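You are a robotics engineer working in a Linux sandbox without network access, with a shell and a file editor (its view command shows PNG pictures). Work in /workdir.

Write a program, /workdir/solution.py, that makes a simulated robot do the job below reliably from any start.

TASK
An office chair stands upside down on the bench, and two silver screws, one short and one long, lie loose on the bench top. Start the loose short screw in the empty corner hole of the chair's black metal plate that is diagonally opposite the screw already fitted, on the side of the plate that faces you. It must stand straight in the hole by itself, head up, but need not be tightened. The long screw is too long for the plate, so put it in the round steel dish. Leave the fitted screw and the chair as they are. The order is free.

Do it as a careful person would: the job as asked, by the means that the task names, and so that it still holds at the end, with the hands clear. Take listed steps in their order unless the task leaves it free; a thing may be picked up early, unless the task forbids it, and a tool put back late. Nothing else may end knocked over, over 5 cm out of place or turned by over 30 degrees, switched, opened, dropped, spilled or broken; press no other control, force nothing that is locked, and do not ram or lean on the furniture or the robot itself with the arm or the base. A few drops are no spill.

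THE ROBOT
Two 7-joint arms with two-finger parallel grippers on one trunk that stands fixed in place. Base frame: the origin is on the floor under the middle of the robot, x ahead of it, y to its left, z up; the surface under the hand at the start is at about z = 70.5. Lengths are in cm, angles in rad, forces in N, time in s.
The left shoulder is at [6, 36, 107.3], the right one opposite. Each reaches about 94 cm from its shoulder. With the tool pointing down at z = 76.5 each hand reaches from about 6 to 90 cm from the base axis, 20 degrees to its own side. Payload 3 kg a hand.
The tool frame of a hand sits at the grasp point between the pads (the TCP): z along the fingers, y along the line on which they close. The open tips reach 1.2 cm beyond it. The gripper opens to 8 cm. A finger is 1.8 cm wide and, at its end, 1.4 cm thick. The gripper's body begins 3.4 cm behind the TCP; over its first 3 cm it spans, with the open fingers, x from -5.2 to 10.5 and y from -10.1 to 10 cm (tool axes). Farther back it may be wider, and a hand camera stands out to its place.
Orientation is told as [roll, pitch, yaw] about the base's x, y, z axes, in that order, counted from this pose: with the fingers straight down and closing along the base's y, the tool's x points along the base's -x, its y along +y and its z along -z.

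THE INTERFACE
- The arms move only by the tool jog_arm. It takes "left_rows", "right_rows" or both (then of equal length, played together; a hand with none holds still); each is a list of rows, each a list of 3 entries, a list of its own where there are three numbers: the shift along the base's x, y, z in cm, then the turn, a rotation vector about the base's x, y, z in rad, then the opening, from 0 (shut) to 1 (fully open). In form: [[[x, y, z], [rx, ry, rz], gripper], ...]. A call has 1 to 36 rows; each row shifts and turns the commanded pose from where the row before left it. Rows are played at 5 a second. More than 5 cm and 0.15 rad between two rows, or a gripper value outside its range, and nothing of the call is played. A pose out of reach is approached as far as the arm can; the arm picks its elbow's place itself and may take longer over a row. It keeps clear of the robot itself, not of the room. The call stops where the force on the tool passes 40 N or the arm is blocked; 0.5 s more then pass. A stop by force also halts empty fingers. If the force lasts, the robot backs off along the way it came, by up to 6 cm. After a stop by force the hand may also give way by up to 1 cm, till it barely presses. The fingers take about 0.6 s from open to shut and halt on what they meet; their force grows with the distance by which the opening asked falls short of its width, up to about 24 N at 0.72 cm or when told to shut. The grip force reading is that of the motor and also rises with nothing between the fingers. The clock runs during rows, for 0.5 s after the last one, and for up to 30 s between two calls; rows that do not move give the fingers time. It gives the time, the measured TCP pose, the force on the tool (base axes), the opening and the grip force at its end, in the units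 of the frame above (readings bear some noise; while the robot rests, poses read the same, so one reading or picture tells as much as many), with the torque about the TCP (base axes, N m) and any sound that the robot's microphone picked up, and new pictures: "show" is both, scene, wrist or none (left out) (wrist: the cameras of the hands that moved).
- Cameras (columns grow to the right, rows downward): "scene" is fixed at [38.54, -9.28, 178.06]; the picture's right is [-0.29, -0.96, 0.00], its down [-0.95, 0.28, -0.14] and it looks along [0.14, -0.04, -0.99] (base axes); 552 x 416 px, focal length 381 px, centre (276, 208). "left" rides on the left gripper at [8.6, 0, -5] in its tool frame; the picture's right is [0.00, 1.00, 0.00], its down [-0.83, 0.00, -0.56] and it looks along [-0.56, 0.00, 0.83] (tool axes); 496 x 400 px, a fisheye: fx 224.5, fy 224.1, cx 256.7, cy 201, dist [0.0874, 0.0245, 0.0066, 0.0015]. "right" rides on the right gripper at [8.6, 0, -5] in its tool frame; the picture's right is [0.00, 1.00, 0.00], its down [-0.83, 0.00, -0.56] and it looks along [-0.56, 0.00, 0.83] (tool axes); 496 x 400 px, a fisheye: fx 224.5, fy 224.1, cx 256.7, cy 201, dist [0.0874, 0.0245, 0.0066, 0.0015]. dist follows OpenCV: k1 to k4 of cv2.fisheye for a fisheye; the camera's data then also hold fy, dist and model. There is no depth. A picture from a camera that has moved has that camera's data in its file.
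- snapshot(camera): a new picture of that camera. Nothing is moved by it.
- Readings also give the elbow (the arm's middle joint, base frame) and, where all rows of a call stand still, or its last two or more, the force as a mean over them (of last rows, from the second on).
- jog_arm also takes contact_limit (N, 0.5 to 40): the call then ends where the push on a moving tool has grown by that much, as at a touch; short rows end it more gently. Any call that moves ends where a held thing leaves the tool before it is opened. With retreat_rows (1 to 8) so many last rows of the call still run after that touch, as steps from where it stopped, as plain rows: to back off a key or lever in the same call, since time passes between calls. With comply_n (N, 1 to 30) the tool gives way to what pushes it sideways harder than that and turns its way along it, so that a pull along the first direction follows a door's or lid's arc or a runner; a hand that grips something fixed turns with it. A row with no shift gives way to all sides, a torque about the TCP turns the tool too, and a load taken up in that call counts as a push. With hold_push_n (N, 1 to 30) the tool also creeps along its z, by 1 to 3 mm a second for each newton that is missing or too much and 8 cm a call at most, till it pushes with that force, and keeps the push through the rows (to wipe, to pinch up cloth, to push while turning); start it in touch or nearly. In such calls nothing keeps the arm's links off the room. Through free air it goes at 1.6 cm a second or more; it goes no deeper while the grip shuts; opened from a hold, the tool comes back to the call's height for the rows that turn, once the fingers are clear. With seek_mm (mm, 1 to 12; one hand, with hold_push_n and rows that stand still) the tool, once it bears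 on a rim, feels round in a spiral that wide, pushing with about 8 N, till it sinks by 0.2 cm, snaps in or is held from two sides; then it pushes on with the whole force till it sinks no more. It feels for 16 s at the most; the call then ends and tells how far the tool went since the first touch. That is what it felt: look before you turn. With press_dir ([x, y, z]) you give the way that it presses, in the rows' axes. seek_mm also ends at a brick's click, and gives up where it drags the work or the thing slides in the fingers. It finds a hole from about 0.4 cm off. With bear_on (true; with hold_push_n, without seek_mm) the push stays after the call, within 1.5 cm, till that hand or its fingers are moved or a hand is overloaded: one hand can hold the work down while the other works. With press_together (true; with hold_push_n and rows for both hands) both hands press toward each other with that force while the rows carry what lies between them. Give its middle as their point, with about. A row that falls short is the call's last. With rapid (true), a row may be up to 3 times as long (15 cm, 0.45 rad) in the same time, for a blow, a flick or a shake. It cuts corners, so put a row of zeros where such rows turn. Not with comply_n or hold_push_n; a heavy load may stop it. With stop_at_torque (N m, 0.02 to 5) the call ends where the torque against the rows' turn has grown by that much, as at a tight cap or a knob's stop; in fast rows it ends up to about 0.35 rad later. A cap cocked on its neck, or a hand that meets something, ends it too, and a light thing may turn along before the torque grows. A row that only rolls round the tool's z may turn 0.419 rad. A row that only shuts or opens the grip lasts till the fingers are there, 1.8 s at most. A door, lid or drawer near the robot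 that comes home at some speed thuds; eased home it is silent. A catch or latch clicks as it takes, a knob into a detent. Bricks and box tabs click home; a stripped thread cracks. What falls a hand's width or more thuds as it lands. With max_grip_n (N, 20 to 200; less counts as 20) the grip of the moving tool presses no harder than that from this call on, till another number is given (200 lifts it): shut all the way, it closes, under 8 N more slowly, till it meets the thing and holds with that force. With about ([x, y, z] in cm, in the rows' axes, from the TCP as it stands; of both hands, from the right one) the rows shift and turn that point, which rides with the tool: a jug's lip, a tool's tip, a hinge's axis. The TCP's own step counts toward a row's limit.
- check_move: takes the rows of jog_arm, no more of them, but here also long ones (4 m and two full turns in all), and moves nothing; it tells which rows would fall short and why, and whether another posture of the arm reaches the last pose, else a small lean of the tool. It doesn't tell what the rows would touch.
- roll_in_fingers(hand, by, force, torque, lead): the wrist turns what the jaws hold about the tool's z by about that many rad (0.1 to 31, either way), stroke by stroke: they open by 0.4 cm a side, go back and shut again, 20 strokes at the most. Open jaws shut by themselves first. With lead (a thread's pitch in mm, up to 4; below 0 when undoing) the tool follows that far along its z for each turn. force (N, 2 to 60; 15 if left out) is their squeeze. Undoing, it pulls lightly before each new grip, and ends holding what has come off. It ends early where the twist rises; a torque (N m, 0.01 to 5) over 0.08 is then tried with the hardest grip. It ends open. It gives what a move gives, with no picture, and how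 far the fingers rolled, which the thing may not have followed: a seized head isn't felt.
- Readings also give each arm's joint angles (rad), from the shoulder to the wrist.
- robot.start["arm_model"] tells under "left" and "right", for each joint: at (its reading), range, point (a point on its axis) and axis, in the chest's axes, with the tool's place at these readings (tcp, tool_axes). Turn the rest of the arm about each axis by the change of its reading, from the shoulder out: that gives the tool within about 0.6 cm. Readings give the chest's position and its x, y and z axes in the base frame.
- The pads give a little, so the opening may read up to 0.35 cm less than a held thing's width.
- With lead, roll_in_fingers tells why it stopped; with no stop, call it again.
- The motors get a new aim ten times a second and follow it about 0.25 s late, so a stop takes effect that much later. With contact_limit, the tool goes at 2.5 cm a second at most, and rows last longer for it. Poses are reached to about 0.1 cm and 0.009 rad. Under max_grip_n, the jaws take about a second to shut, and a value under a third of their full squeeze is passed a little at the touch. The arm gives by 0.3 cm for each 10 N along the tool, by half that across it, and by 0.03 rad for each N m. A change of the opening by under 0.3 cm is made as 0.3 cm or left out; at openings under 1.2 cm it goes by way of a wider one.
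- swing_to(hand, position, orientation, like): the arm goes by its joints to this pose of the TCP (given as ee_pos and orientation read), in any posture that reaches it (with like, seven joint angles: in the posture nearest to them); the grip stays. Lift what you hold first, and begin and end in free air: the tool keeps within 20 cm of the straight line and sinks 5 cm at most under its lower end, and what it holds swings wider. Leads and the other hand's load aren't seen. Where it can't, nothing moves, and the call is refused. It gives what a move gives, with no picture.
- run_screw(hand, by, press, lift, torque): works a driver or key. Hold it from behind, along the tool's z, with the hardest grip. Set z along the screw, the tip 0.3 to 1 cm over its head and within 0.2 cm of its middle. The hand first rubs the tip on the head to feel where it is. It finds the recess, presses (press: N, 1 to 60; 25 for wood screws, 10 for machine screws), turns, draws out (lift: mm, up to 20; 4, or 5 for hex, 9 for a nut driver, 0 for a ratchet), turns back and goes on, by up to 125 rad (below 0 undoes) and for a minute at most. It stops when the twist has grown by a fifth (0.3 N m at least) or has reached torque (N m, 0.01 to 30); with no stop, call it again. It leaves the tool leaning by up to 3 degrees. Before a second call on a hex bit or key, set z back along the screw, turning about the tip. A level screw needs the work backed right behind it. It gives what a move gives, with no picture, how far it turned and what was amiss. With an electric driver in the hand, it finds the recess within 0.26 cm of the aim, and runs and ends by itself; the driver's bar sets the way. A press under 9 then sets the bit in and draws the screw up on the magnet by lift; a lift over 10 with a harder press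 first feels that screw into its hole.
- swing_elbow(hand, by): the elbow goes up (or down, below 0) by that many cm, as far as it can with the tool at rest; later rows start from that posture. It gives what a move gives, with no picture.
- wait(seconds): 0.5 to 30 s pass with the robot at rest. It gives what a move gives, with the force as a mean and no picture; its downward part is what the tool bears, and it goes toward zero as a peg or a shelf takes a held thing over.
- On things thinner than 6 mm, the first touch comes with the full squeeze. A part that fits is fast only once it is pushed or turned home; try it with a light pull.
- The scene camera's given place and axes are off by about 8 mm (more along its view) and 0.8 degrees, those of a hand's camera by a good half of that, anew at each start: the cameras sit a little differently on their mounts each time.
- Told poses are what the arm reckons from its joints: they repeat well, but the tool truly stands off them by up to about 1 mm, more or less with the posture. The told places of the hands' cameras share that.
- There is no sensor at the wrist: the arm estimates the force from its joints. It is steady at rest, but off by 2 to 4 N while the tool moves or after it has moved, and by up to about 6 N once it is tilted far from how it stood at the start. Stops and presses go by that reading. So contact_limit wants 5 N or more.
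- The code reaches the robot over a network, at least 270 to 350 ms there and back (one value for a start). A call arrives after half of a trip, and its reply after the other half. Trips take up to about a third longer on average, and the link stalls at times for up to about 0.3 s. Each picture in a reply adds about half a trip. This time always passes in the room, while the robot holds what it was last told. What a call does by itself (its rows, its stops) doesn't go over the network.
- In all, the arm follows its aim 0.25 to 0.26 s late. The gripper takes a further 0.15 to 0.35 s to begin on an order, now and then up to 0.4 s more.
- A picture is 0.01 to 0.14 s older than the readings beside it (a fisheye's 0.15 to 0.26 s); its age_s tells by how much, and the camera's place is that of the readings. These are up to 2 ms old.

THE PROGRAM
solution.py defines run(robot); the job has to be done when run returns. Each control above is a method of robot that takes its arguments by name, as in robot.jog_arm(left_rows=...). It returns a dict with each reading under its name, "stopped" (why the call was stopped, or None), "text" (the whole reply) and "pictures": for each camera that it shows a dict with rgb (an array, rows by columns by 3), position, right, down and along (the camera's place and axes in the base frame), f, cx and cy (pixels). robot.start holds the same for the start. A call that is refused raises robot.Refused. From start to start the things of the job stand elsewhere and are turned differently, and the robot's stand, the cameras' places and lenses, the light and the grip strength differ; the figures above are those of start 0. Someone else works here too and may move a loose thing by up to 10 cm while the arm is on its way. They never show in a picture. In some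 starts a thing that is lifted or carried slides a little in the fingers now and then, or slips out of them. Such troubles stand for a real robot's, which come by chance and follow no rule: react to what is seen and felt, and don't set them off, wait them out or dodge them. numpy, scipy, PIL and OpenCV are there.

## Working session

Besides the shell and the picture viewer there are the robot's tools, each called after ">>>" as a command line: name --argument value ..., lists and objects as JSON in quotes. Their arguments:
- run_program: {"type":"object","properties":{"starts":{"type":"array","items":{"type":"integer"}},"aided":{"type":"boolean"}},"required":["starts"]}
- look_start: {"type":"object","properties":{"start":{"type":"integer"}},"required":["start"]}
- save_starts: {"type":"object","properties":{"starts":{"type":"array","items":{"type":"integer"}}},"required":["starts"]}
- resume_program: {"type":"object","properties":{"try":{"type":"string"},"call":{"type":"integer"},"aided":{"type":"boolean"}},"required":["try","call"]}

Start 0 reads:
time: 0.0
left_ee_pos: [60.25, 23.05, 101.95]
left_orientation: [0.0, 0.0, -0.002]
left_wrist_force: [0.0, 0.0, 0.0]
left_ft_torque: [0.0, 0.0, 0.0]
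left_width: 8.0
left_grasp_force: 0.0
left_joint angles: [0.148, 0.084, 0.087, 2.103, -0.009, 0.955, 0.239]
left_elbow: [16.6, 33.73, 138.1]
right_ee_pos: [57.91, -33.44, 107.41]
right_orientation: [0.0, 0.0, 0.0]
right_wrist_force: [0.0, 0.0, 0.0]
right_ft_torque: [0.0, 0.0, 0.0]
right_width: 8.0
right_grasp_force: 0.1
right_joint angles: [0.007, -0.082, 0.04, 2.159, 0.005, 1.066, 0.045]
right_elbow: [11.61, -35.58, 139.5]
chest position: [-0.0, -0.0, 107.29]
chest axes: [[1.0, -0.0002, 0.0], [0.0002, 1.0, 0.0], [0.0, 0.0, 1.0]]
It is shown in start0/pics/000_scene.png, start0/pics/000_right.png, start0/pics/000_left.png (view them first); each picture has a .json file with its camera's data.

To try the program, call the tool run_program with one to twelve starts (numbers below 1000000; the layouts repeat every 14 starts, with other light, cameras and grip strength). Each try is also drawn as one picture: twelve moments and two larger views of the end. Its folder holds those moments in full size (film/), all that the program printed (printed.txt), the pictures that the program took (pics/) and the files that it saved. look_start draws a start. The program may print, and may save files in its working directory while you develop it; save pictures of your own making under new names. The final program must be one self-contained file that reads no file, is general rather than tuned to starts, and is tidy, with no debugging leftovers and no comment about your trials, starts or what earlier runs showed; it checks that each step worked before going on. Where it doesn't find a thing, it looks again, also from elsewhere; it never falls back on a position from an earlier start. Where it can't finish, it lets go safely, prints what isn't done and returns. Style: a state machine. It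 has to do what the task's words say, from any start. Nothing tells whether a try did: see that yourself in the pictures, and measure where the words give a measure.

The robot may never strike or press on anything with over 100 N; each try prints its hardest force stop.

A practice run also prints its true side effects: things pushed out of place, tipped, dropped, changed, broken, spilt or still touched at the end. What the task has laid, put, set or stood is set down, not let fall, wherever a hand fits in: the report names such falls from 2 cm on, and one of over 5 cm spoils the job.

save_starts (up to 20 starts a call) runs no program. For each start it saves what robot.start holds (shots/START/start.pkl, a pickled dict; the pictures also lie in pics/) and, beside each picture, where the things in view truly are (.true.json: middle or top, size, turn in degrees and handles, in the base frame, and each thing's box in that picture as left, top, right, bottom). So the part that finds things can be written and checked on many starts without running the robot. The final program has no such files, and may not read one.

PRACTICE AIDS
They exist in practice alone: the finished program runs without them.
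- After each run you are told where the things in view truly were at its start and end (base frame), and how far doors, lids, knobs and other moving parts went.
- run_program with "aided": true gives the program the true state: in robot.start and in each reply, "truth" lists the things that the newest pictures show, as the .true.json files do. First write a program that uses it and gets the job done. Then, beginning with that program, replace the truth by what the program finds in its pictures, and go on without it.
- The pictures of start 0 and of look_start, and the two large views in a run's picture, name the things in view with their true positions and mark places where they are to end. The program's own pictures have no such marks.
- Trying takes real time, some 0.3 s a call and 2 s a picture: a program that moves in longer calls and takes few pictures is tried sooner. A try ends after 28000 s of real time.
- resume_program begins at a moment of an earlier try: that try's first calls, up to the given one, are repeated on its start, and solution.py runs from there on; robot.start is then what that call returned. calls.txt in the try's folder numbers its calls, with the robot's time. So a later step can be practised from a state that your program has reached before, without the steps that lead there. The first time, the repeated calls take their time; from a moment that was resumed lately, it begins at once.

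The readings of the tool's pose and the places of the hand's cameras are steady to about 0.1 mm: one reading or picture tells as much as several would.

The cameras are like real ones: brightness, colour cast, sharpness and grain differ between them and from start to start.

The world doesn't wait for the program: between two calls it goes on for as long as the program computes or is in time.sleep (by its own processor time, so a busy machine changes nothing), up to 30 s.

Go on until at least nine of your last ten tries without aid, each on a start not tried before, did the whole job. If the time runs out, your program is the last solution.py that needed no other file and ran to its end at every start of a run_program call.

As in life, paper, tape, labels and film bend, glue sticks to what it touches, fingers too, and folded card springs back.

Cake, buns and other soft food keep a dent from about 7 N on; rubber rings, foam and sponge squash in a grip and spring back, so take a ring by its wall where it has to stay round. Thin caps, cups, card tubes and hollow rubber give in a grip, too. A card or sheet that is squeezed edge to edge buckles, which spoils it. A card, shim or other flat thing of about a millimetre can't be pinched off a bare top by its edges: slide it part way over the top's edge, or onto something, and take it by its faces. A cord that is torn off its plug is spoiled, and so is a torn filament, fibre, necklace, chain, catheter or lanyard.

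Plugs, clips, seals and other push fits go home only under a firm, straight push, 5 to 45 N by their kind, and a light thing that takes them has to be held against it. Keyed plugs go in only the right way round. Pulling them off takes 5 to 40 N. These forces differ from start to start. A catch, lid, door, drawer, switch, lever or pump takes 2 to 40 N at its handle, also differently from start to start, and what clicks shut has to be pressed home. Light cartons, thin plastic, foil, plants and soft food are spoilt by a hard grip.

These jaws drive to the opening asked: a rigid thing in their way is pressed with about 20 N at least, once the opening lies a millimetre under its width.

```bash
cd /workdir; ls -laR . | head -50; cat start0/pics/*.json; nproc; free -g; python3 -c "import cv2, scipy, numpy; print(cv2.__version__, scipy.__version__, numpy.__version__)"
```

```text
.:
total 16
drwxr-xr-x  4 agent agent 4096 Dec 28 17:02 .
drwxr-xr-x 22 root  root  4096 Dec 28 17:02 ..
drwxr-xr-x  2 agent agent 4096 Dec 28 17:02 pics
drwxr-xr-x  3 agent agent 4096 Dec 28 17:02 start0

./pics:
total 8
drwxr-xr-x 2 agent agent 4096 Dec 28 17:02 .
drwxr-xr-x 4 agent agent 4096 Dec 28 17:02 ..

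./start0:
total 12
drwxr-xr-x 3 agent agent 4096 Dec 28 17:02 .
drwxr-xr-x 4 agent agent 4096 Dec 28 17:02 ..
drwxr-xr-x 2 agent agent 4096 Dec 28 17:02 pics

./start0/pics:
total 900
drwxr-xr-x 2 agent agent   4096 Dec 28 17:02 .
drwxr-xr-x 3 agent agent   4096 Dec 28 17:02 ..
-rw-r--r-- 1 agent agent    266 Jan  1  1970 000_left.json
-rw-r--r-- 1 agent agent 302486 Jan  1  1970 000_left.png
-rw-r--r-- 1 agent agent    266 Jan  1  1970 000_right.json
-rw-r--r-- 1 agent agent 256103 Jan  1  1970 000_right.png
-rw-r--r-- 1 agent agent    195 Jan  1  1970 000_scene.json
-rw-r--r-- 1 agent agent 338731 Jan  1  1970 000_scene.png
{"position": [51.71, 23.1, 106.93], "right": [0.0007, 1.0, 0.0007], "down": [0.8263, -0.001, 0.5631], "along": [0.5631, 0.0001, -0.8263], "f": 224.5, "cx": 256.7, "cy": 201.0, "fy": 224.1, "dist": [0.0874, 0.0245, 0.0066, 0.0015], "model": "fisheye", "age_s": 0.207}{"position": [49.23, -33.44, 112.42], "right": [0.0004, 1.0, 0.0015], "down": [0.827, -0.0011, 0.5622], "along": [0.5622, 0.001, -0.827], "f": 224.5, "cx": 256.7, "cy": 201.0, "fy": 224.1, "dist": [0.0874, 0.0245, 0.0066, 0.0015], "model": "fisheye", "age_s": 0.231}{"position": [38.54, -9.28, 178.06], "right": [-0.2861, -0.9582, 0.0], "down": [-0.9485, 0.2832, -0.142], "along": [0.136, -0.0406, -0.9899], "f": 381.2, "cx": 276.0, "cy": 208.0, "age_s": 0.033}2
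               total        used        free      shared  buff/cache   available
Mem:               3           0           3           0           0           3
Swap:              0           0           0
4.12.0 1.16.1 2.3.5
```

View /workdir/start0/pics/000_scene.png

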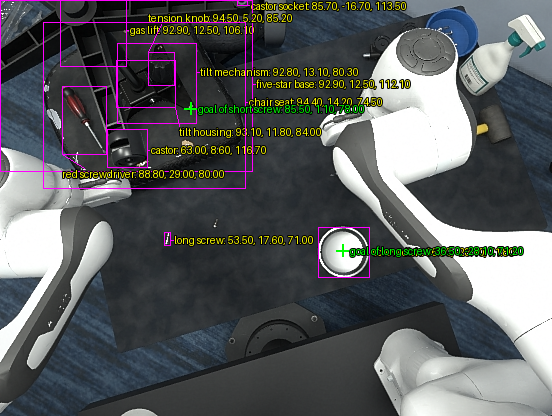

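View /workdir/start0/pics/000_right.png

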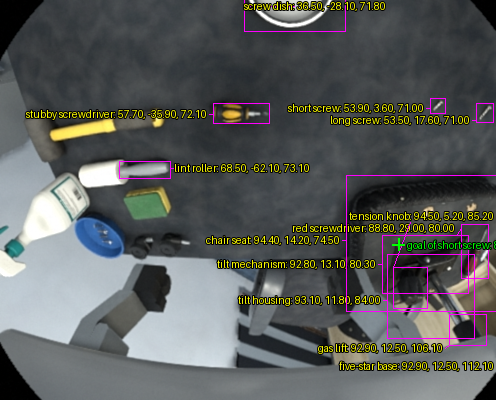

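View /workdir/start0/pics/000_left.png

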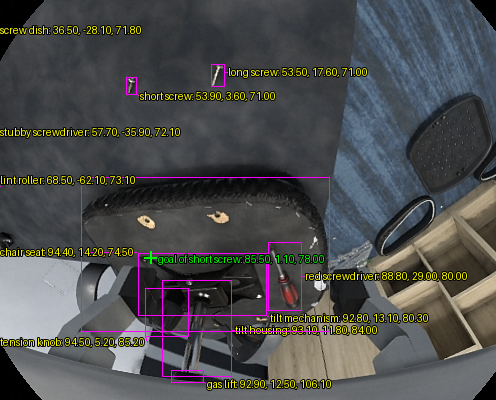

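>>> save_starts --starts '[0,1,2,3,4,5,6,7,8,9,10,11,12,13]'

```text
shots/0: start.pkl, pics/000_scene.true.json, pics/000_right.true.json, pics/000_left.true.json
shots/1: start.pkl, pics/000_scene.true.json, pics/000_right.true.json, pics/000_left.true.json
shots/2: start.pkl, pics/000_scene.true.json, pics/000_right.true.json, pics/000_left.true.json
shots/3: start.pkl, pics/000_scene.true.json, pics/000_right.true.json, pics/000_left.true.json
shots/4: start.pkl, pics/000_scene.true.json, pics/000_right.true.json, pics/000_left.true.json
shots/5: start.pkl, pics/000_scene.true.json, pics/000_right.true.json, pics/000_left.true.json
shots/6: start.pkl, pics/000_scene.true.json, pics/000_right.true.json, pics/000_left.true.json
shots/7: start.pkl, pics/000_scene.true.json, pics/000_right.true.json, pics/000_left.true.json
shots/8: start.pkl, pics/000_scene.true.json, pics/000_right.true.json, pics/000_left.true.json
shots/9: start.pkl, pics/000_scene.true.json, pics/000_right.true.json, pics/000_left.true.json
shots/10: start.pkl, pics/000_scene.true.json, pics/000_right.true.json, pics/000_left.true.json
shots/11: start.pkl, pics/000_scene.true.json, pics/000_right.true.json, pics/000_left.true.json
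shots/12: start.pkl, pics/000_scene.true.json, pics/000_right.true.json, pics/000_left.true.json
shots/13: start.pkl, pics/000_scene.true.json, pics/000_right.true.json, pics/000_left.true.json
```

```bash
cd /workdir; ls shots/0 shots/0/pics; cat shots/0/pics/000_scene.true.json; echo; cat shots/0/pics/000_left.true.json; python3 -c "
import pickle
s=pickle.load(open('shots/0/start.pkl','rb'))
for k,v in s.items():
    if k=='pictures':
        for c,p in v.items(): print(c,{a:(b if a!='rgb' else b.shape) for a,b in p.items()})
    else: print(k,':',v)
"
```

```text
shots/0:
pics
start.pkl

shots/0/pics:
000_left.json
000_left.png
000_left.true.json
000_right.json
000_right.png
000_right.true.json
000_scene.json
000_scene.png
000_scene.true.json
{"time_s": 0.0, "things": [{"name": "short screw", "centre": [53.9, 3.6, 71.0], "size": [1.3, 1.3, 2.6], "yaw": -90.0, "tilt": 81, "foot_top_z": [70.0, 72.0]}, {"name": "near right plate hole", "top": [85.5, 1.1, 78.0], "size": [0.7, 0.7], "yaw": -90.0}, {"name": "long screw", "centre": [53.5, 17.6, 71.0], "size": [1.3, 1.3, 3.4], "yaw": -90.0, "tilt": 84, "foot_top_z": [70.0, 72.0], "box": [164, 232, 170, 245]}, {"name": "screw dish", "centre": [36.5, -28.1, 71.8], "size": [13.8, 13.8, 2.6], "yaw": 105.0, "tilt": 0, "foot_top_z": [70.5, 73.1], "box": [318, 227, 369, 277]}, {"name": "castor", "centre": [63.0, 8.6, 116.7], "size": [5.4, 4.6, 8.1], "yaw": -90.0, "tilt": 0, "foot_top_z": [112.6, 120.7], "box": [107, 129, 147, 167]}, {"name": "castor socket", "centre": [85.7, -16.7, 113.5], "moves": "turns", "axis": [0.0, 0.0, 1.0], "pivot": [85.7, -16.7, 114.6], "now": 0.0, "shut_open": [0.0, 360.0], "box": [237, 0, 247, 5]}, {"name": "gas lift", "centre": [92.9, 12.5, 106.1], "moves": "slides", "axis": [0.0, 0.0, 1.0], "now": -0.0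, "shut_open": [-10.0, 0.0], "box": [60, 0, 126, 66]}, {"name": "stubby screwdriver", "centre": [57.7, -35.9, 72.1], "size": [3.1, 3.1, 9.8], "yaw": 87.0, "tilt": 90, "foot_top_z": [70.5, 73.6]}, {"name": "five-star base", "centre": [92.9, 12.5, 112.1], "moves": "turns", "axis": [0.0, 0.0, 1.0], "pivot": [92.9, 12.5, 108.6], "now": -0.0, "shut_open": [0.0, 360.0], "box": [0, 0, 252, 171]}, {"name": "tilt housing", "centre": [93.1, 11.8, 84.0], "moves": "turns", "axis": [-0.98, -0.21, 0.0], "pivot": [93.2, 11.2, 80.6], "now": -0.0, "shut_open": [0.0, 12.0], "box": [116, 60, 175, 107]}, {"name": "red screwdriver", "centre": [88.8, 29.0, 80.0], "size": [3.0, 3.0, 21.5], "yaw": -175.0, "tilt": 90, "foot_top_z": [78.5, 81.5], "box": [62, 86, 106, 154]}, {"name": "tilt mechanism", "centre": [92.8, 13.1, 80.3], "size": [22.7, 21.6, 3.5], "yaw": -78.0, "tilt": 0, "foot_top_z": [78.5, 82.0], "box": [117, 43, 196, 123]}, {"name": "tension knob", "centre": [94.5, 5.2, 85.2], "handles": [[94.5, 4.9, 86.4]], "moves": "turns", "axis": [-0.05, 0.22, -0.97], "pivot": [94.3, 6.2, 80.7], "now": 360.0, "shut_open": [0.0, 1440.0], "box": [148, 52, 174, 85]}, {"name": "chair seat", "centre": [94.4, 14.2, 74.5], "size": [51.8, 50.2, 8.0], "yaw": -90.0, "tilt": 0, "foot_top_z": [70.5, 78.5], "box": [43, 22, 245, 188]}, {"name": "lint roller", "centre": [68.5, -62.1, 73.1], "size": [21.8, 2.8, 2.8], "yaw": -86.0, "tilt": 0, "foot_top_z": [71.7, 74.5], "handles": [[68.1, -56.4, 73.1]]}]}
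{"time_s": 0.0, "things": [{"name": "short screw", "centre": [53.9, 3.6, 71.0], "size": [1.3, 1.3, 2.6], "yaw": -90.0, "tilt": 81, "foot_top_z": [70.0, 72.0], "box": [126, 77, 136, 94]}, {"name": "near right plate hole", "top": [85.5, 1.1, 78.0], "size": [0.7, 0.7], "yaw": -90.0}, {"name": "long screw", "centre": [53.5, 17.6, 71.0], "size": [1.3, 1.3, 3.4], "yaw": -90.0, "tilt": 84, "foot_top_z": [70.0, 72.0], "box": [211, 64, 224, 86]}, {"name": "screw dish", "centre": [36.5, -28.1, 71.8], "size": [13.8, 13.8, 2.6], "yaw": 105.0, "tilt": 0, "foot_top_z": [70.5, 73.1], "box": [-23, 10, -2, 54]}, {"name": "castor", "centre": [63.0, 8.6, 116.7], "size": [5.4, 4.6, 8.1], "yaw": -90.0, "tilt": 0, "foot_top_z": [112.6, 120.7]}, {"name": "castor socket", "centre": [85.7, -16.7, 113.5], "moves": "turns", "axis": [0.0, 0.0, 1.0], "pivot": [85.7, -16.7, 114.6], "now": 0.0, "shut_open": [0.0, 360.0]}, {"name": "gas lift", "centre": [92.9, 12.5, 106.1], "moves": "slides", "axis": [0.0, 0.0, 1.0], "now": -0.0, "shut_open": [-10.0, 0.0], "box": [171, 370, 203, 382]}, {"name": "stubby screwdriver", "centre": [57.7, -35.9, 72.1], "size": [3.1, 3.1, 9.8], "yaw": 87.0, "tilt": 90, "foot_top_z": [70.5, 73.6], "box": [-36, 122, -2, 145]}, {"name": "five-star base", "centre": [92.9, 12.5, 112.1], "moves": "turns", "axis": [0.0, 0.0, 1.0], "pivot": [92.9, 12.5, 108.6], "now": -0.0, "shut_open": [0.0, 360.0]}, {"name": "tilt housing", "centre": [93.1, 11.8, 84.0], "moves": "turns", "axis": [-0.98, -0.21, 0.0], "pivot": [93.2, 11.2, 80.6], "now": -0.0, "shut_open": [0.0, 12.0], "box": [162, 280, 231, 376]}, {"name": "red screwdriver", "centre": [88.8, 29.0, 80.0], "size": [3.0, 3.0, 21.5], "yaw": -175.0, "tilt": 90, "foot_top_z": [78.5, 81.5], "box": [268, 242, 301, 310]}, {"name": "tilt mechanism",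 "centre": [92.8, 13.1, 80.3], "size": [22.7, 21.6, 3.5], "yaw": -78.0, "tilt": 0, "foot_top_z": [78.5, 82.0], "box": [138, 253, 266, 315]}, {"name": "tension knob", "centre": [94.5, 5.2, 85.2], "handles": [[94.5, 4.9, 86.4]], "moves": "turns", "axis": [-0.05, 0.22, -0.97], "pivot": [94.3, 6.2, 80.7], "now": 360.0, "shut_open": [0.0, 1440.0], "box": [145, 288, 188, 336]}, {"name": "chair seat", "centre": [94.4, 14.2, 74.5], "size": [51.8, 50.2, 8.0], "yaw": -90.0, "tilt": 0, "foot_top_z": [70.5, 78.5], "box": [81, 177, 329, 331]}, {"name": "lint roller", "centre": [68.5, -62.1, 73.1], "size": [21.8, 2.8, 2.8], "yaw": -86.0, "tilt": 0, "foot_top_z": [71.7, 74.5], "handles": [[68.1, -56.4, 73.1]], "box": [-41, 175, -30, 186]}]}stopped : None
text : time: 0.0
left_ee_pos: [60.25, 23.05, 101.95]
left_orientation: [0.0, 0.0, -0.002]
left_wrist_force: [0.0, 0.0, 0.0]
left_ft_torque: [0.0, 0.0, 0.0]
left_width: 8.0
left_grasp_force: 0.0
left_joint angles: [0.148, 0.084, 0.087, 2.103, -0.009, 0.955, 0.239]
left_elbow: [16.6, 33.73, 138.1]
right_ee_pos: [57.91, -33.44, 107.41]
right_orientation: [0.0, 0.0, 0.0]
right_wrist_force: [0.0, 0.0, 0.0]
right_ft_torque: [0.0, 0.0, 0.0]
right_width: 8.0
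right_grasp_force: 0.1
right_joint angles: [0.007, -0.082, 0.04, 2.159, 0.005, 1.066, 0.045]
right_elbow: [11.61, -35.58, 139.5]
chest position: [-0.0, -0.0, 107.29]
chest axes: [[1.0, -0.0002, 0.0], [0.0002, 1.0, 0.0], [0.0, 0.0, 1.0]]
time : 0.0
left_ee_pos : [60.25, 23.05, 101.95]
left_orientation : [0.0, 0.0, -0.002]
left_wrist_force : [0.0, 0.0, 0.0]
left_ft_torque : [0.0, 0.0, 0.0]
left_width : 8.0
left_grasp_force : 0.0
left_joint angles : [0.148, 0.084, 0.087, 2.103, -0.009, 0.955, 0.239]
left_elbow : [16.6, 33.73, 138.1]
right_ee_pos : [57.91, -33.44, 107.41]
right_orientation : [0.0, 0.0, 0.0]
right_wrist_force : [0.0, 0.0, 0.0]
right_ft_torque : [0.0, 0.0, 0.0]
right_width : 8.0
right_grasp_force : 0.1
right_joint angles : [0.007, -0.082, 0.04, 2.159, 0.005, 1.066, 0.045]
right_elbow : [11.61, -35.58, 139.5]
chest position : [-0.0, -0.0, 107.29]
chest axes : [[1.0, -0.0002, 0.0], [0.0002, 1.0, 0.0], [0.0, 0.0, 1.0]]
scene {'position': array([ 38.54,  -9.28, 178.06]), 'right': array([-0.2861, -0.9582,  0.    ]), 'down': array([-0.9485,  0.2832, -0.142 ]), 'along': array([ 0.136 , -0.0406, -0.9899]), 'f': 381.2, 'cx': 276.0, 'cy': 208.0, 'age_s': 0.033, 'rgb': (416, 552, 3)}
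right {'position': array([ 49.23, -33.44, 112.42]), 'right': array([4.0e-04, 1.0e+00, 1.5e-03]), 'down': array([ 0.827 , -0.0011,  0.5622]), 'along': array([ 0.5622,  0.001 , -0.827 ]), 'f': 224.5, 'cx': 256.7, 'cy': 201.0, 'fy': 224.1, 'dist': array([0.0874, 0.0245, 0.0066, 0.0015]), 'model': 'fisheye', 'age_s': 0.231, 'rgb': (400, 496, 3)}
left {'position': array([ 51.71,  23.1 , 106.93]), 'right': array([7.e-04, 1.e+00, 7.e-04]), 'down': array([ 0.8263, -0.001 ,  0.5631]), 'along': array([ 5.631e-01,  1.000e-04, -8.263e-01]), 'f': 224.5, 'cx': 256.7, 'cy': 201.0, 'fy': 224.1, 'dist': array([0.0874, 0.0245, 0.0066, 0.0015]), 'model': 'fisheye', 'age_s': 0.207, 'rgb': (400, 496, 3)}
arm_model : {'left': {'at': [0.14853, 0.0836, 0.08709, 2.1033, -0.00908, 0.9547, 0.23981], 'range': [[-2.86234, 2.86234], [-1.72788, 1.72788], [-2.86234, 2.86234], [0.10472, 3.03687], [-2.86234, 2.86234], [-0.57596, 3.12414], [-3.64774, 2.07694]], 'point': [[6.0, 36.0, 0.0], [6.0, 36.0, 0.0], [8.61, 35.61, 31.49], [16.61, 33.69, 30.8], [51.7, 25.16, 15.36], [51.7, 25.16, 15.36], [60.25, 23.06, 4.66]], 'axis': [[0.0, 0.0, -1.0], [0.148, 0.989, 0.0], [-0.0827, 0.0124, -0.9965], [0.2331, 0.9724, -0.0073], [-0.7928, 0.1944, 0.5776], [0.2382, 0.9712, 0.0001], [-0.0003, -0.0001, 1.0]], 'slides': [False, False, False, False, False, False, False], 'tcp': [60.25, 23.07, -5.34], 'tool_axes': [[-1.0, 0.0007, -0.0003], [0.0007, 1.0, 0.0001], [0.0003, 0.0001, -1.0]]}, 'right': {'at': [0.00768, -0.0829, 0.04032, 2.1588, 0.00471, 1.06605, 0.04608], 'range': [[-2.86234, 2.86234], [-1.72788, 1.72788], [-2.86234, 2.86234], [0.10472, 3.03687], [-2.86234, 2.86234], [-0.57596, 3.12414], [-3.64774, 2.07694]], 'point': [[6.0, -36.0, 0.0], [6.0, -36.0, 0.0], [3.38, -36.02, 31.49], [11.6, -35.62, 32.17], [49.15, -33.86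, 20.81], [49.15, -33.86, 20.81], [57.94, -33.45, 10.11]], 'axis': [[0.0, 0.0, 1.0], [-0.0077, 1.0, 0.0], [-0.0828, -0.0006, 0.9966], [-0.0479, 0.9988, -0.0033], [0.8742, 0.0403, -0.484], [-0.0456, 0.999, 0.0008], [-0.0005, 0.0008, -1.0]], 'slides': [False, False, False, False, False, False, False], 'tcp': [57.93, -33.44, 0.11], 'tool_axes': [[-1.0, 0.0004, 0.0005], [0.0004, 1.0, 0.0008], [-0.0005, 0.0008, -1.0]]}}
```

```bash
cd /workdir; python3 -c "
import json,glob,pickle
for i in range(14):
    th={}
    for c in ['scene','left','right']:
        for t in json.load(open(f'shots/{i}/pics/000_{c}.true.json'))['things']: th[t['name']]=t
    s=pickle.load(open(f'shots/{i}/start.pkl','rb'))
    print('---',i,s['left_ee_pos'],s['right_ee_pos'],s['chest position'],s['pictures']['scene']['position'])
    for n,t in th.items():
        print('   ',n,t.get('centre',t.get('top')),t.get('size'),t.get('yaw'),t.get('tilt'))
"
python3 -c "
from PIL import Image
import numpy as np
for c in ['scene','left','right']:
    ims=[np.array(Image.open(f'/workdir/shots/{i}/pics/000_{c}.png').convert('RGB')) for i in range(14)]
    ims+= [np.zeros_like(ims[0])]*2
    Image.fromarray(np.vstack([np.hstack(ims[r*4:r*4+4]) for r in range(4)])).save(f'/workdir/pics/all_{c}.png')
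"
```

```text
--- 0 [60.25, 23.05, 101.95] [57.91, -33.44, 107.41] [-0.0, -0.0, 107.29] [ 38.54  -9.28 178.06]
    short screw [53.9, 3.6, 71.0] [1.3, 1.3, 2.6] -90.0 81
    near right plate hole [85.5, 1.1, 78.0] [0.7, 0.7] -90.0 None
    long screw [53.5, 17.6, 71.0] [1.3, 1.3, 3.4] -90.0 84
    screw dish [36.5, -28.1, 71.8] [13.8, 13.8, 2.6] 105.0 0
    castor [63.0, 8.6, 116.7] [5.4, 4.6, 8.1] -90.0 0
    castor socket [85.7, -16.7, 113.5] None None None
    gas lift [92.9, 12.5, 106.1] None None None
    stubby screwdriver [57.7, -35.9, 72.1] [3.1, 3.1, 9.8] 87.0 90
    five-star base [92.9, 12.5, 112.1] None None None
    tilt housing [93.1, 11.8, 84.0] None None None
    red screwdriver [88.8, 29.0, 80.0] [3.0, 3.0, 21.5] -175.0 90
    tilt mechanism [92.8, 13.1, 80.3] [22.7, 21.6, 3.5] -78.0 0
    tension knob [94.5, 5.2, 85.2] None None None
    chair seat [94.4, 14.2, 74.5] [51.8, 50.2, 8.0] -90.0 0
    lint roller [68.5, -62.1, 73.1] [21.8, 2.8, 2.8] -86.0 0
--- 1 [51.25, 16.09, 101.42] [64.39, -22.38, 107.52] [0.0, -0.02, 107.31] [ 11.27 -17.22 169.84]
    short screw [48.9, 3.6, 71.0] [1.3, 1.3, 2.6] -90.0 81
    near right plate hole [80.5, 1.1, 78.0] [0.7, 0.7] -90.0 None
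    long screw [48.5, 17.6, 71.0] [1.3, 1.3, 3.4] -90.0 84
    screw dish [33.6, -27.8, 71.8] [13.8, 13.8, 2.6] -72.0 0
    castor socket [80.7, -16.7, 113.5] None None None
    castor [58.0, 8.6, 116.7] [5.4, 4.6, 8.1] -90.0 0
    gas lift [87.9, 12.5, 106.1] None None None
    five-star base [87.9, 12.5, 112.1] None None None
    stubby screwdriver [52.7, -35.9, 72.1] [3.1, 3.1, 9.8] 87.0 90
    tilt housing [88.1, 11.8, 84.0] None None None
    tension knob [89.5, 5.2, 85.2] None None None
    tilt mechanism [87.8, 13.1, 80.3] [22.7, 21.6, 3.5] -78.0 0
--- 2 [47.53, 9.63, 102.3] [54.29, -38.86, 109.87] [-0.0, 0.0, 107.31] [ 29.92 -23.69 173.26]
    short screw [48.9, -6.4, 71.0] [1.3, 1.3, 2.6] -90.0 81
    near right plate hole [80.4, -8.9, 78.0] [0.7, 0.7] -90.0 None
    long screw [48.5, 7.6, 71.0] [1.3, 1.3, 3.4] -90.0 84
    screw dish [35.4, -20.5, 71.8] [13.8, 13.8, 2.6] 140.0 0
    castor [58.0, -1.4, 116.7] [5.4, 4.6, 8.1] -90.0 0
    stubby screwdriver [52.7, -45.9, 72.1] [3.1, 3.1, 9.8] 87.0 90
    gas lift [87.9, 2.5, 106.1] None None None
    five-star base [87.9, 2.5, 112.1] None None None
--- 3 [52.23, 20.36, 101.39] [57.62, -24.49, 99.73] [0.01, 0.01, 107.28] [ 66.49 -34.13 170.66]
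    short screw [53.9, 3.6, 71.0] [1.3, 1.3, 2.6] -90.0 81
    near right plate hole [85.5, 1.1, 78.0] [0.7, 0.7] -90.0 None
    long screw [53.5, 17.6, 71.0] [1.3, 1.3, 3.4] -90.0 84
    screw dish [42.0, -29.6, 71.8] [13.8, 13.8, 2.6] -150.0 0
    castor [63.0, 8.6, 116.7] [5.4, 4.6, 8.1] -90.0 0
    stubby screwdriver [57.7, -35.9, 72.1] [3.1, 3.1, 9.8] 87.0 90
    castor socket [85.7, -16.7, 113.5] None None None
    gas lift [92.9, 12.5, 106.1] None None None
    five-star base [92.9, 12.5, 112.1] None None None
    lint roller [68.5, -62.1, 73.1] [21.8, 2.8, 2.8] -86.0 0
--- 4 [40.6, 6.42, 108.86] [53.9, -34.97, 101.07] [-0.01, -0.0, 107.31] [ 54.78  10.34 172.54]
    short screw [53.9, -6.4, 71.0] [1.3, 1.3, 2.6] -90.0 81
    near right plate hole [85.4, -8.9, 78.0] [0.7, 0.7] -90.0 None
    long screw [53.5, 7.6, 71.0] [1.3, 1.3, 3.4] -90.0 84
    screw dish [38.8, -27.3, 71.8] [13.8, 13.8, 2.6] 58.0 0
    castor [63.0, -1.4, 116.7] [5.4, 4.6, 8.1] -90.0 0
    stubby screwdriver [57.7, -45.9, 72.1] [3.1, 3.1, 9.8] 87.0 90
    castor socket [85.7, -26.7, 113.5] None None None
--- 5 [58.6, 29.5, 105.09] [62.68, -19.45, 104.32] [0.01, 0.0, 107.3] [ 24.27   8.65 173.65]
    short screw [48.9, 8.6, 71.0] [1.3, 1.3, 2.6] -90.0 81
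    near right plate hole [80.5, 6.1, 78.0] [0.7, 0.7] -90.0 None
    long screw [48.5, 22.6, 71.0] [1.3, 1.3, 3.4] -90.0 84
    screw dish [38.8, -26.8, 71.8] [13.8, 13.8, 2.6] 44.0 0
    castor [58.0, 13.6, 116.7] [5.4, 4.6, 8.1] -90.0 0
    castor socket [80.7, -11.7, 113.5] None None None
    gas lift [87.9, 17.5, 106.1] None None None
    five-star base [87.9, 17.5, 112.1] None None None
    stubby screwdriver [52.7, -30.9, 72.1] [3.1, 3.1, 9.8] 87.0 90
    tilt housing [88.1, 16.8, 84.0] None None None
    red screwdriver [83.8, 34.0, 80.0] [3.0, 3.0, 21.5] -175.0 90
    tilt mechanism [87.8, 18.1, 80.3] [22.7, 21.6, 3.5] -78.0 0
    tension knob [89.5, 10.2, 85.2] None None None
    chair seat [89.4, 19.2, 74.5] [51.8, 50.2, 8.0] -90.0 0
    height lever [96.9, 21.9, 84.5] None None None
--- 6 [45.8, 23.87, 104.48] [52.9, -22.63, 108.15] [-0.02, 0.01, 107.3] [ 26.21   5.2  175.98]
    short screw [48.9, -1.4, 71.0] [1.3, 1.3, 2.6] -90.0 81
    near right plate hole [80.4, -3.9, 78.0] [0.7, 0.7] -90.0 None
    long screw [48.5, 12.6, 71.0] [1.3, 1.3, 3.4] -90.0 84
    screw dish [30.0, -10.2, 71.8] [13.8, 13.8, 2.6] 164.0 0
    castor [58.0, 3.6, 116.7] [5.4, 4.6, 8.1] -90.0 0
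    stubby screwdriver [52.7, -40.9, 72.1] [3.1, 3.1, 9.8] 87.0 90
--- 7 [58.42, 10.77, 102.28] [46.25, -30.93, 104.21] [-0.02, 0.0, 107.3] [ 47.77 -13.63 170.3 ]
    short screw [53.9, -6.4, 71.0] [1.3, 1.3, 2.6] -90.0 81
    near right plate hole [85.5, -8.9, 78.0] [0.7, 0.7] -90.0 None
    long screw [53.5, 7.6, 71.0] [1.3, 1.3, 3.4] -90.0 84
    screw dish [54.1, -21.7, 71.8] [13.8, 13.8, 2.6] -105.0 0
    castor [63.0, -1.4, 116.7] [5.4, 4.6, 8.1] -90.0 0
    gas lift [92.9, 2.5, 106.1] None None None
    five-star base [92.9, 2.5, 112.1] None None None
    stubby screwdriver [57.8, -45.9, 72.1] [3.1, 3.1, 9.8] 87.0 90
    tilt housing [93.1, 1.8, 84.0] None None None
    tilt mechanism [92.8, 3.1, 80.3] [22.7, 21.6, 3.5] -78.0 0
    red screwdriver [88.8, 19.0, 80.0] [3.0, 3.0, 21.5] -175.0 90
    tension knob [94.5, -4.8, 85.2] None None None
    chair seat [94.4, 4.2, 74.5] [51.8, 50.2, 8.0] -90.0 0
--- 8 [51.32, 15.3, 100.8] [53.47, -27.04, 101.98] [-0.01, -0.01, 107.29] [ 16.92 -23.15 170.41]
    short screw [48.9, -1.4, 71.0] [1.3, 1.3, 2.6] -90.0 81
    near right plate hole [80.4, -3.9, 78.0] [0.7, 0.7] -90.0 None
    long screw [48.5, 12.6, 71.0] [1.3, 1.3, 3.4] -90.0 84
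    screw dish [32.0, -16.5, 71.8] [13.8, 13.8, 2.6] -153.0 0
    castor [58.0, 3.6, 116.7] [5.4, 4.6, 8.1] -90.0 0
    castor socket [80.7, -21.7, 113.5] None None None
    stubby screwdriver [52.7, -40.9, 72.1] [3.1, 3.1, 9.8] 87.0 90
    gas lift [87.9, 7.5, 106.1] None None None
    five-star base [87.9, 7.5, 112.1] None None None
    tilt housing [88.1, 6.8, 84.0] None None None
    tilt mechanism [87.8, 8.1, 80.3] [22.7, 21.6, 3.5] -78.0 0
    tension knob [89.5, 0.2, 85.2] None None None
    red screwdriver [83.8, 24.0, 80.0] [3.0, 3.0, 21.5] -175.0 90
--- 9 [60.8, 25.55, 102.4] [49.11, -19.59, 103.15] [-0.01, 0.01, 107.31] [ 34.36  -5.65 172.13]
    short screw [48.9, 3.6, 71.0] [1.3, 1.3, 2.6] -90.0 81
    near right plate hole [80.5, 1.1, 78.0] [0.7, 0.7] -90.0 None
    long screw [48.5, 17.6, 71.0] [1.3, 1.3, 3.4] -90.0 84
    screw dish [38.9, -6.7, 71.8] [13.8, 13.8, 2.6] -89.0 0
    castor [58.0, 8.6, 116.7] [5.4, 4.6, 8.1] -90.0 0
    gas lift [87.9, 12.5, 106.1] None None None
    five-star base [87.9, 12.5, 112.1] None None None
    castor socket [80.7, -16.7, 113.5] None None None
    tilt housing [88.1, 11.8, 84.0] None None None
    red screwdriver [83.8, 29.0, 80.0] [3.0, 3.0, 21.5] -175.0 90
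    stubby screwdriver [52.7, -35.9, 72.1] [3.1, 3.1, 9.8] 87.0 90
    tilt mechanism [87.8, 13.1, 80.3] [22.7, 21.6, 3.5] -78.0 0
    tension knob [89.5, 5.2, 85.2] None None None
    chair seat [89.4, 14.2, 74.5] [51.8, 50.2, 8.0] -90.0 0
    height lever [96.9, 16.9, 84.5] None None None
--- 10 [53.2, 22.8, 109.88] [46.65, -28.34, 100.82] [0.01, 0.01, 107.29] [ 54.23   6.61 174.92]
    short screw [48.9, -1.4, 71.0] [1.3, 1.3, 2.6] -90.0 81
    near right plate hole [80.5, -3.9, 78.0] [0.7, 0.7] -90.0 None
    long screw [48.5, 12.6, 71.0] [1.3, 1.3, 3.4] -90.0 84
    screw dish [33.0, -24.8, 71.8] [13.8, 13.8, 2.6] -29.0 0
    castor [58.0, 3.6, 116.7] [5.4, 4.6, 8.1] -90.0 0
    stubby screwdriver [52.8, -40.9, 72.1] [3.1, 3.1, 9.8] 87.0 90
    castor socket [80.7, -21.6, 113.5] None None None
    five-star base [87.9, 7.5, 112.1] None None None
    gas lift [87.9, 7.5, 106.1] None None None
--- 11 [46.46, 22.8, 99.48] [61.61, -22.09, 99.12] [0.01, -0.02, 107.3] [ 77.63 -23.85 167.36]
    short screw [53.9, 3.6, 71.0] [1.3, 1.3, 2.6] -90.0 81
    near right plate hole [85.5, 1.1, 78.0] [0.7, 0.7] -90.0 None
    long screw [53.5, 17.6, 71.0] [1.3, 1.3, 3.4] -90.0 84
    screw dish [69.8, -21.9, 71.8] [13.8, 13.8, 2.6] 83.0 0
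    castor [81.7, 38.5, 116.7] [5.4, 4.6, 8.1] -90.0 0
    castor socket [85.7, -16.7, 113.5] None None None
    stubby screwdriver [57.7, -35.9, 72.1] [3.1, 3.1, 9.8] 87.0 90
    tension knob [94.5, 5.2, 85.2] None None None
--- 12 [52.12, 20.53, 103.6] [49.34, -25.01, 100.22] [-0.0, -0.01, 107.3] [ 25.28  -1.12 165.1 ]
    short screw [48.9, -1.4, 71.0] [1.3, 1.3, 2.6] -90.0 81
    near right plate hole [80.4, -3.9, 78.0] [0.7, 0.7] -90.0 None
    long screw [48.5, 12.6, 71.0] [1.3, 1.3, 3.4] -90.0 84
    screw dish [50.0, -16.9, 71.8] [13.8, 13.8, 2.6] -91.0 0
    castor [76.7, 33.5, 116.7] [5.4, 4.6, 8.1] -90.0 0
    stubby screwdriver [52.7, -40.9, 72.1] [3.1, 3.1, 9.8] 87.0 90
    castor socket [80.7, -21.7, 113.5] None None None
    gas lift [87.9, 7.5, 106.1] None None None
    five-star base [87.9, 7.5, 112.1] None None None
    tilt housing [88.1, 6.8, 84.0] None None None
    red screwdriver [83.8, 24.0, 80.0] [3.0, 3.0, 21.5] -175.0 90
--- 13 [45.94, 29.33, 104.46] [56.24, -13.75, 109.13] [0.0, 0.0, 107.3] [ 25.9   10.91 173.04]
    short screw [48.9, 8.6, 71.0] [1.3, 1.3, 2.6] -90.0 81
    near right plate hole [80.5, 6.1, 78.0] [0.7, 0.7] -90.0 None
    long screw [48.5, 22.6, 71.0] [1.3, 1.3, 3.4] -90.0 84
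    screw dish [37.0, -14.4, 71.8] [13.8, 13.8, 2.6] 23.0 0
    castor [58.0, 13.6, 116.7] [5.4, 4.6, 8.1] -90.0 0
    stubby screwdriver [52.8, -30.9, 72.1] [3.1, 3.1, 9.8] 87.0 90
    gas lift [87.9, 17.5, 106.1] None None None
    five-star base [87.9, 17.5, 112.1] None None None
```

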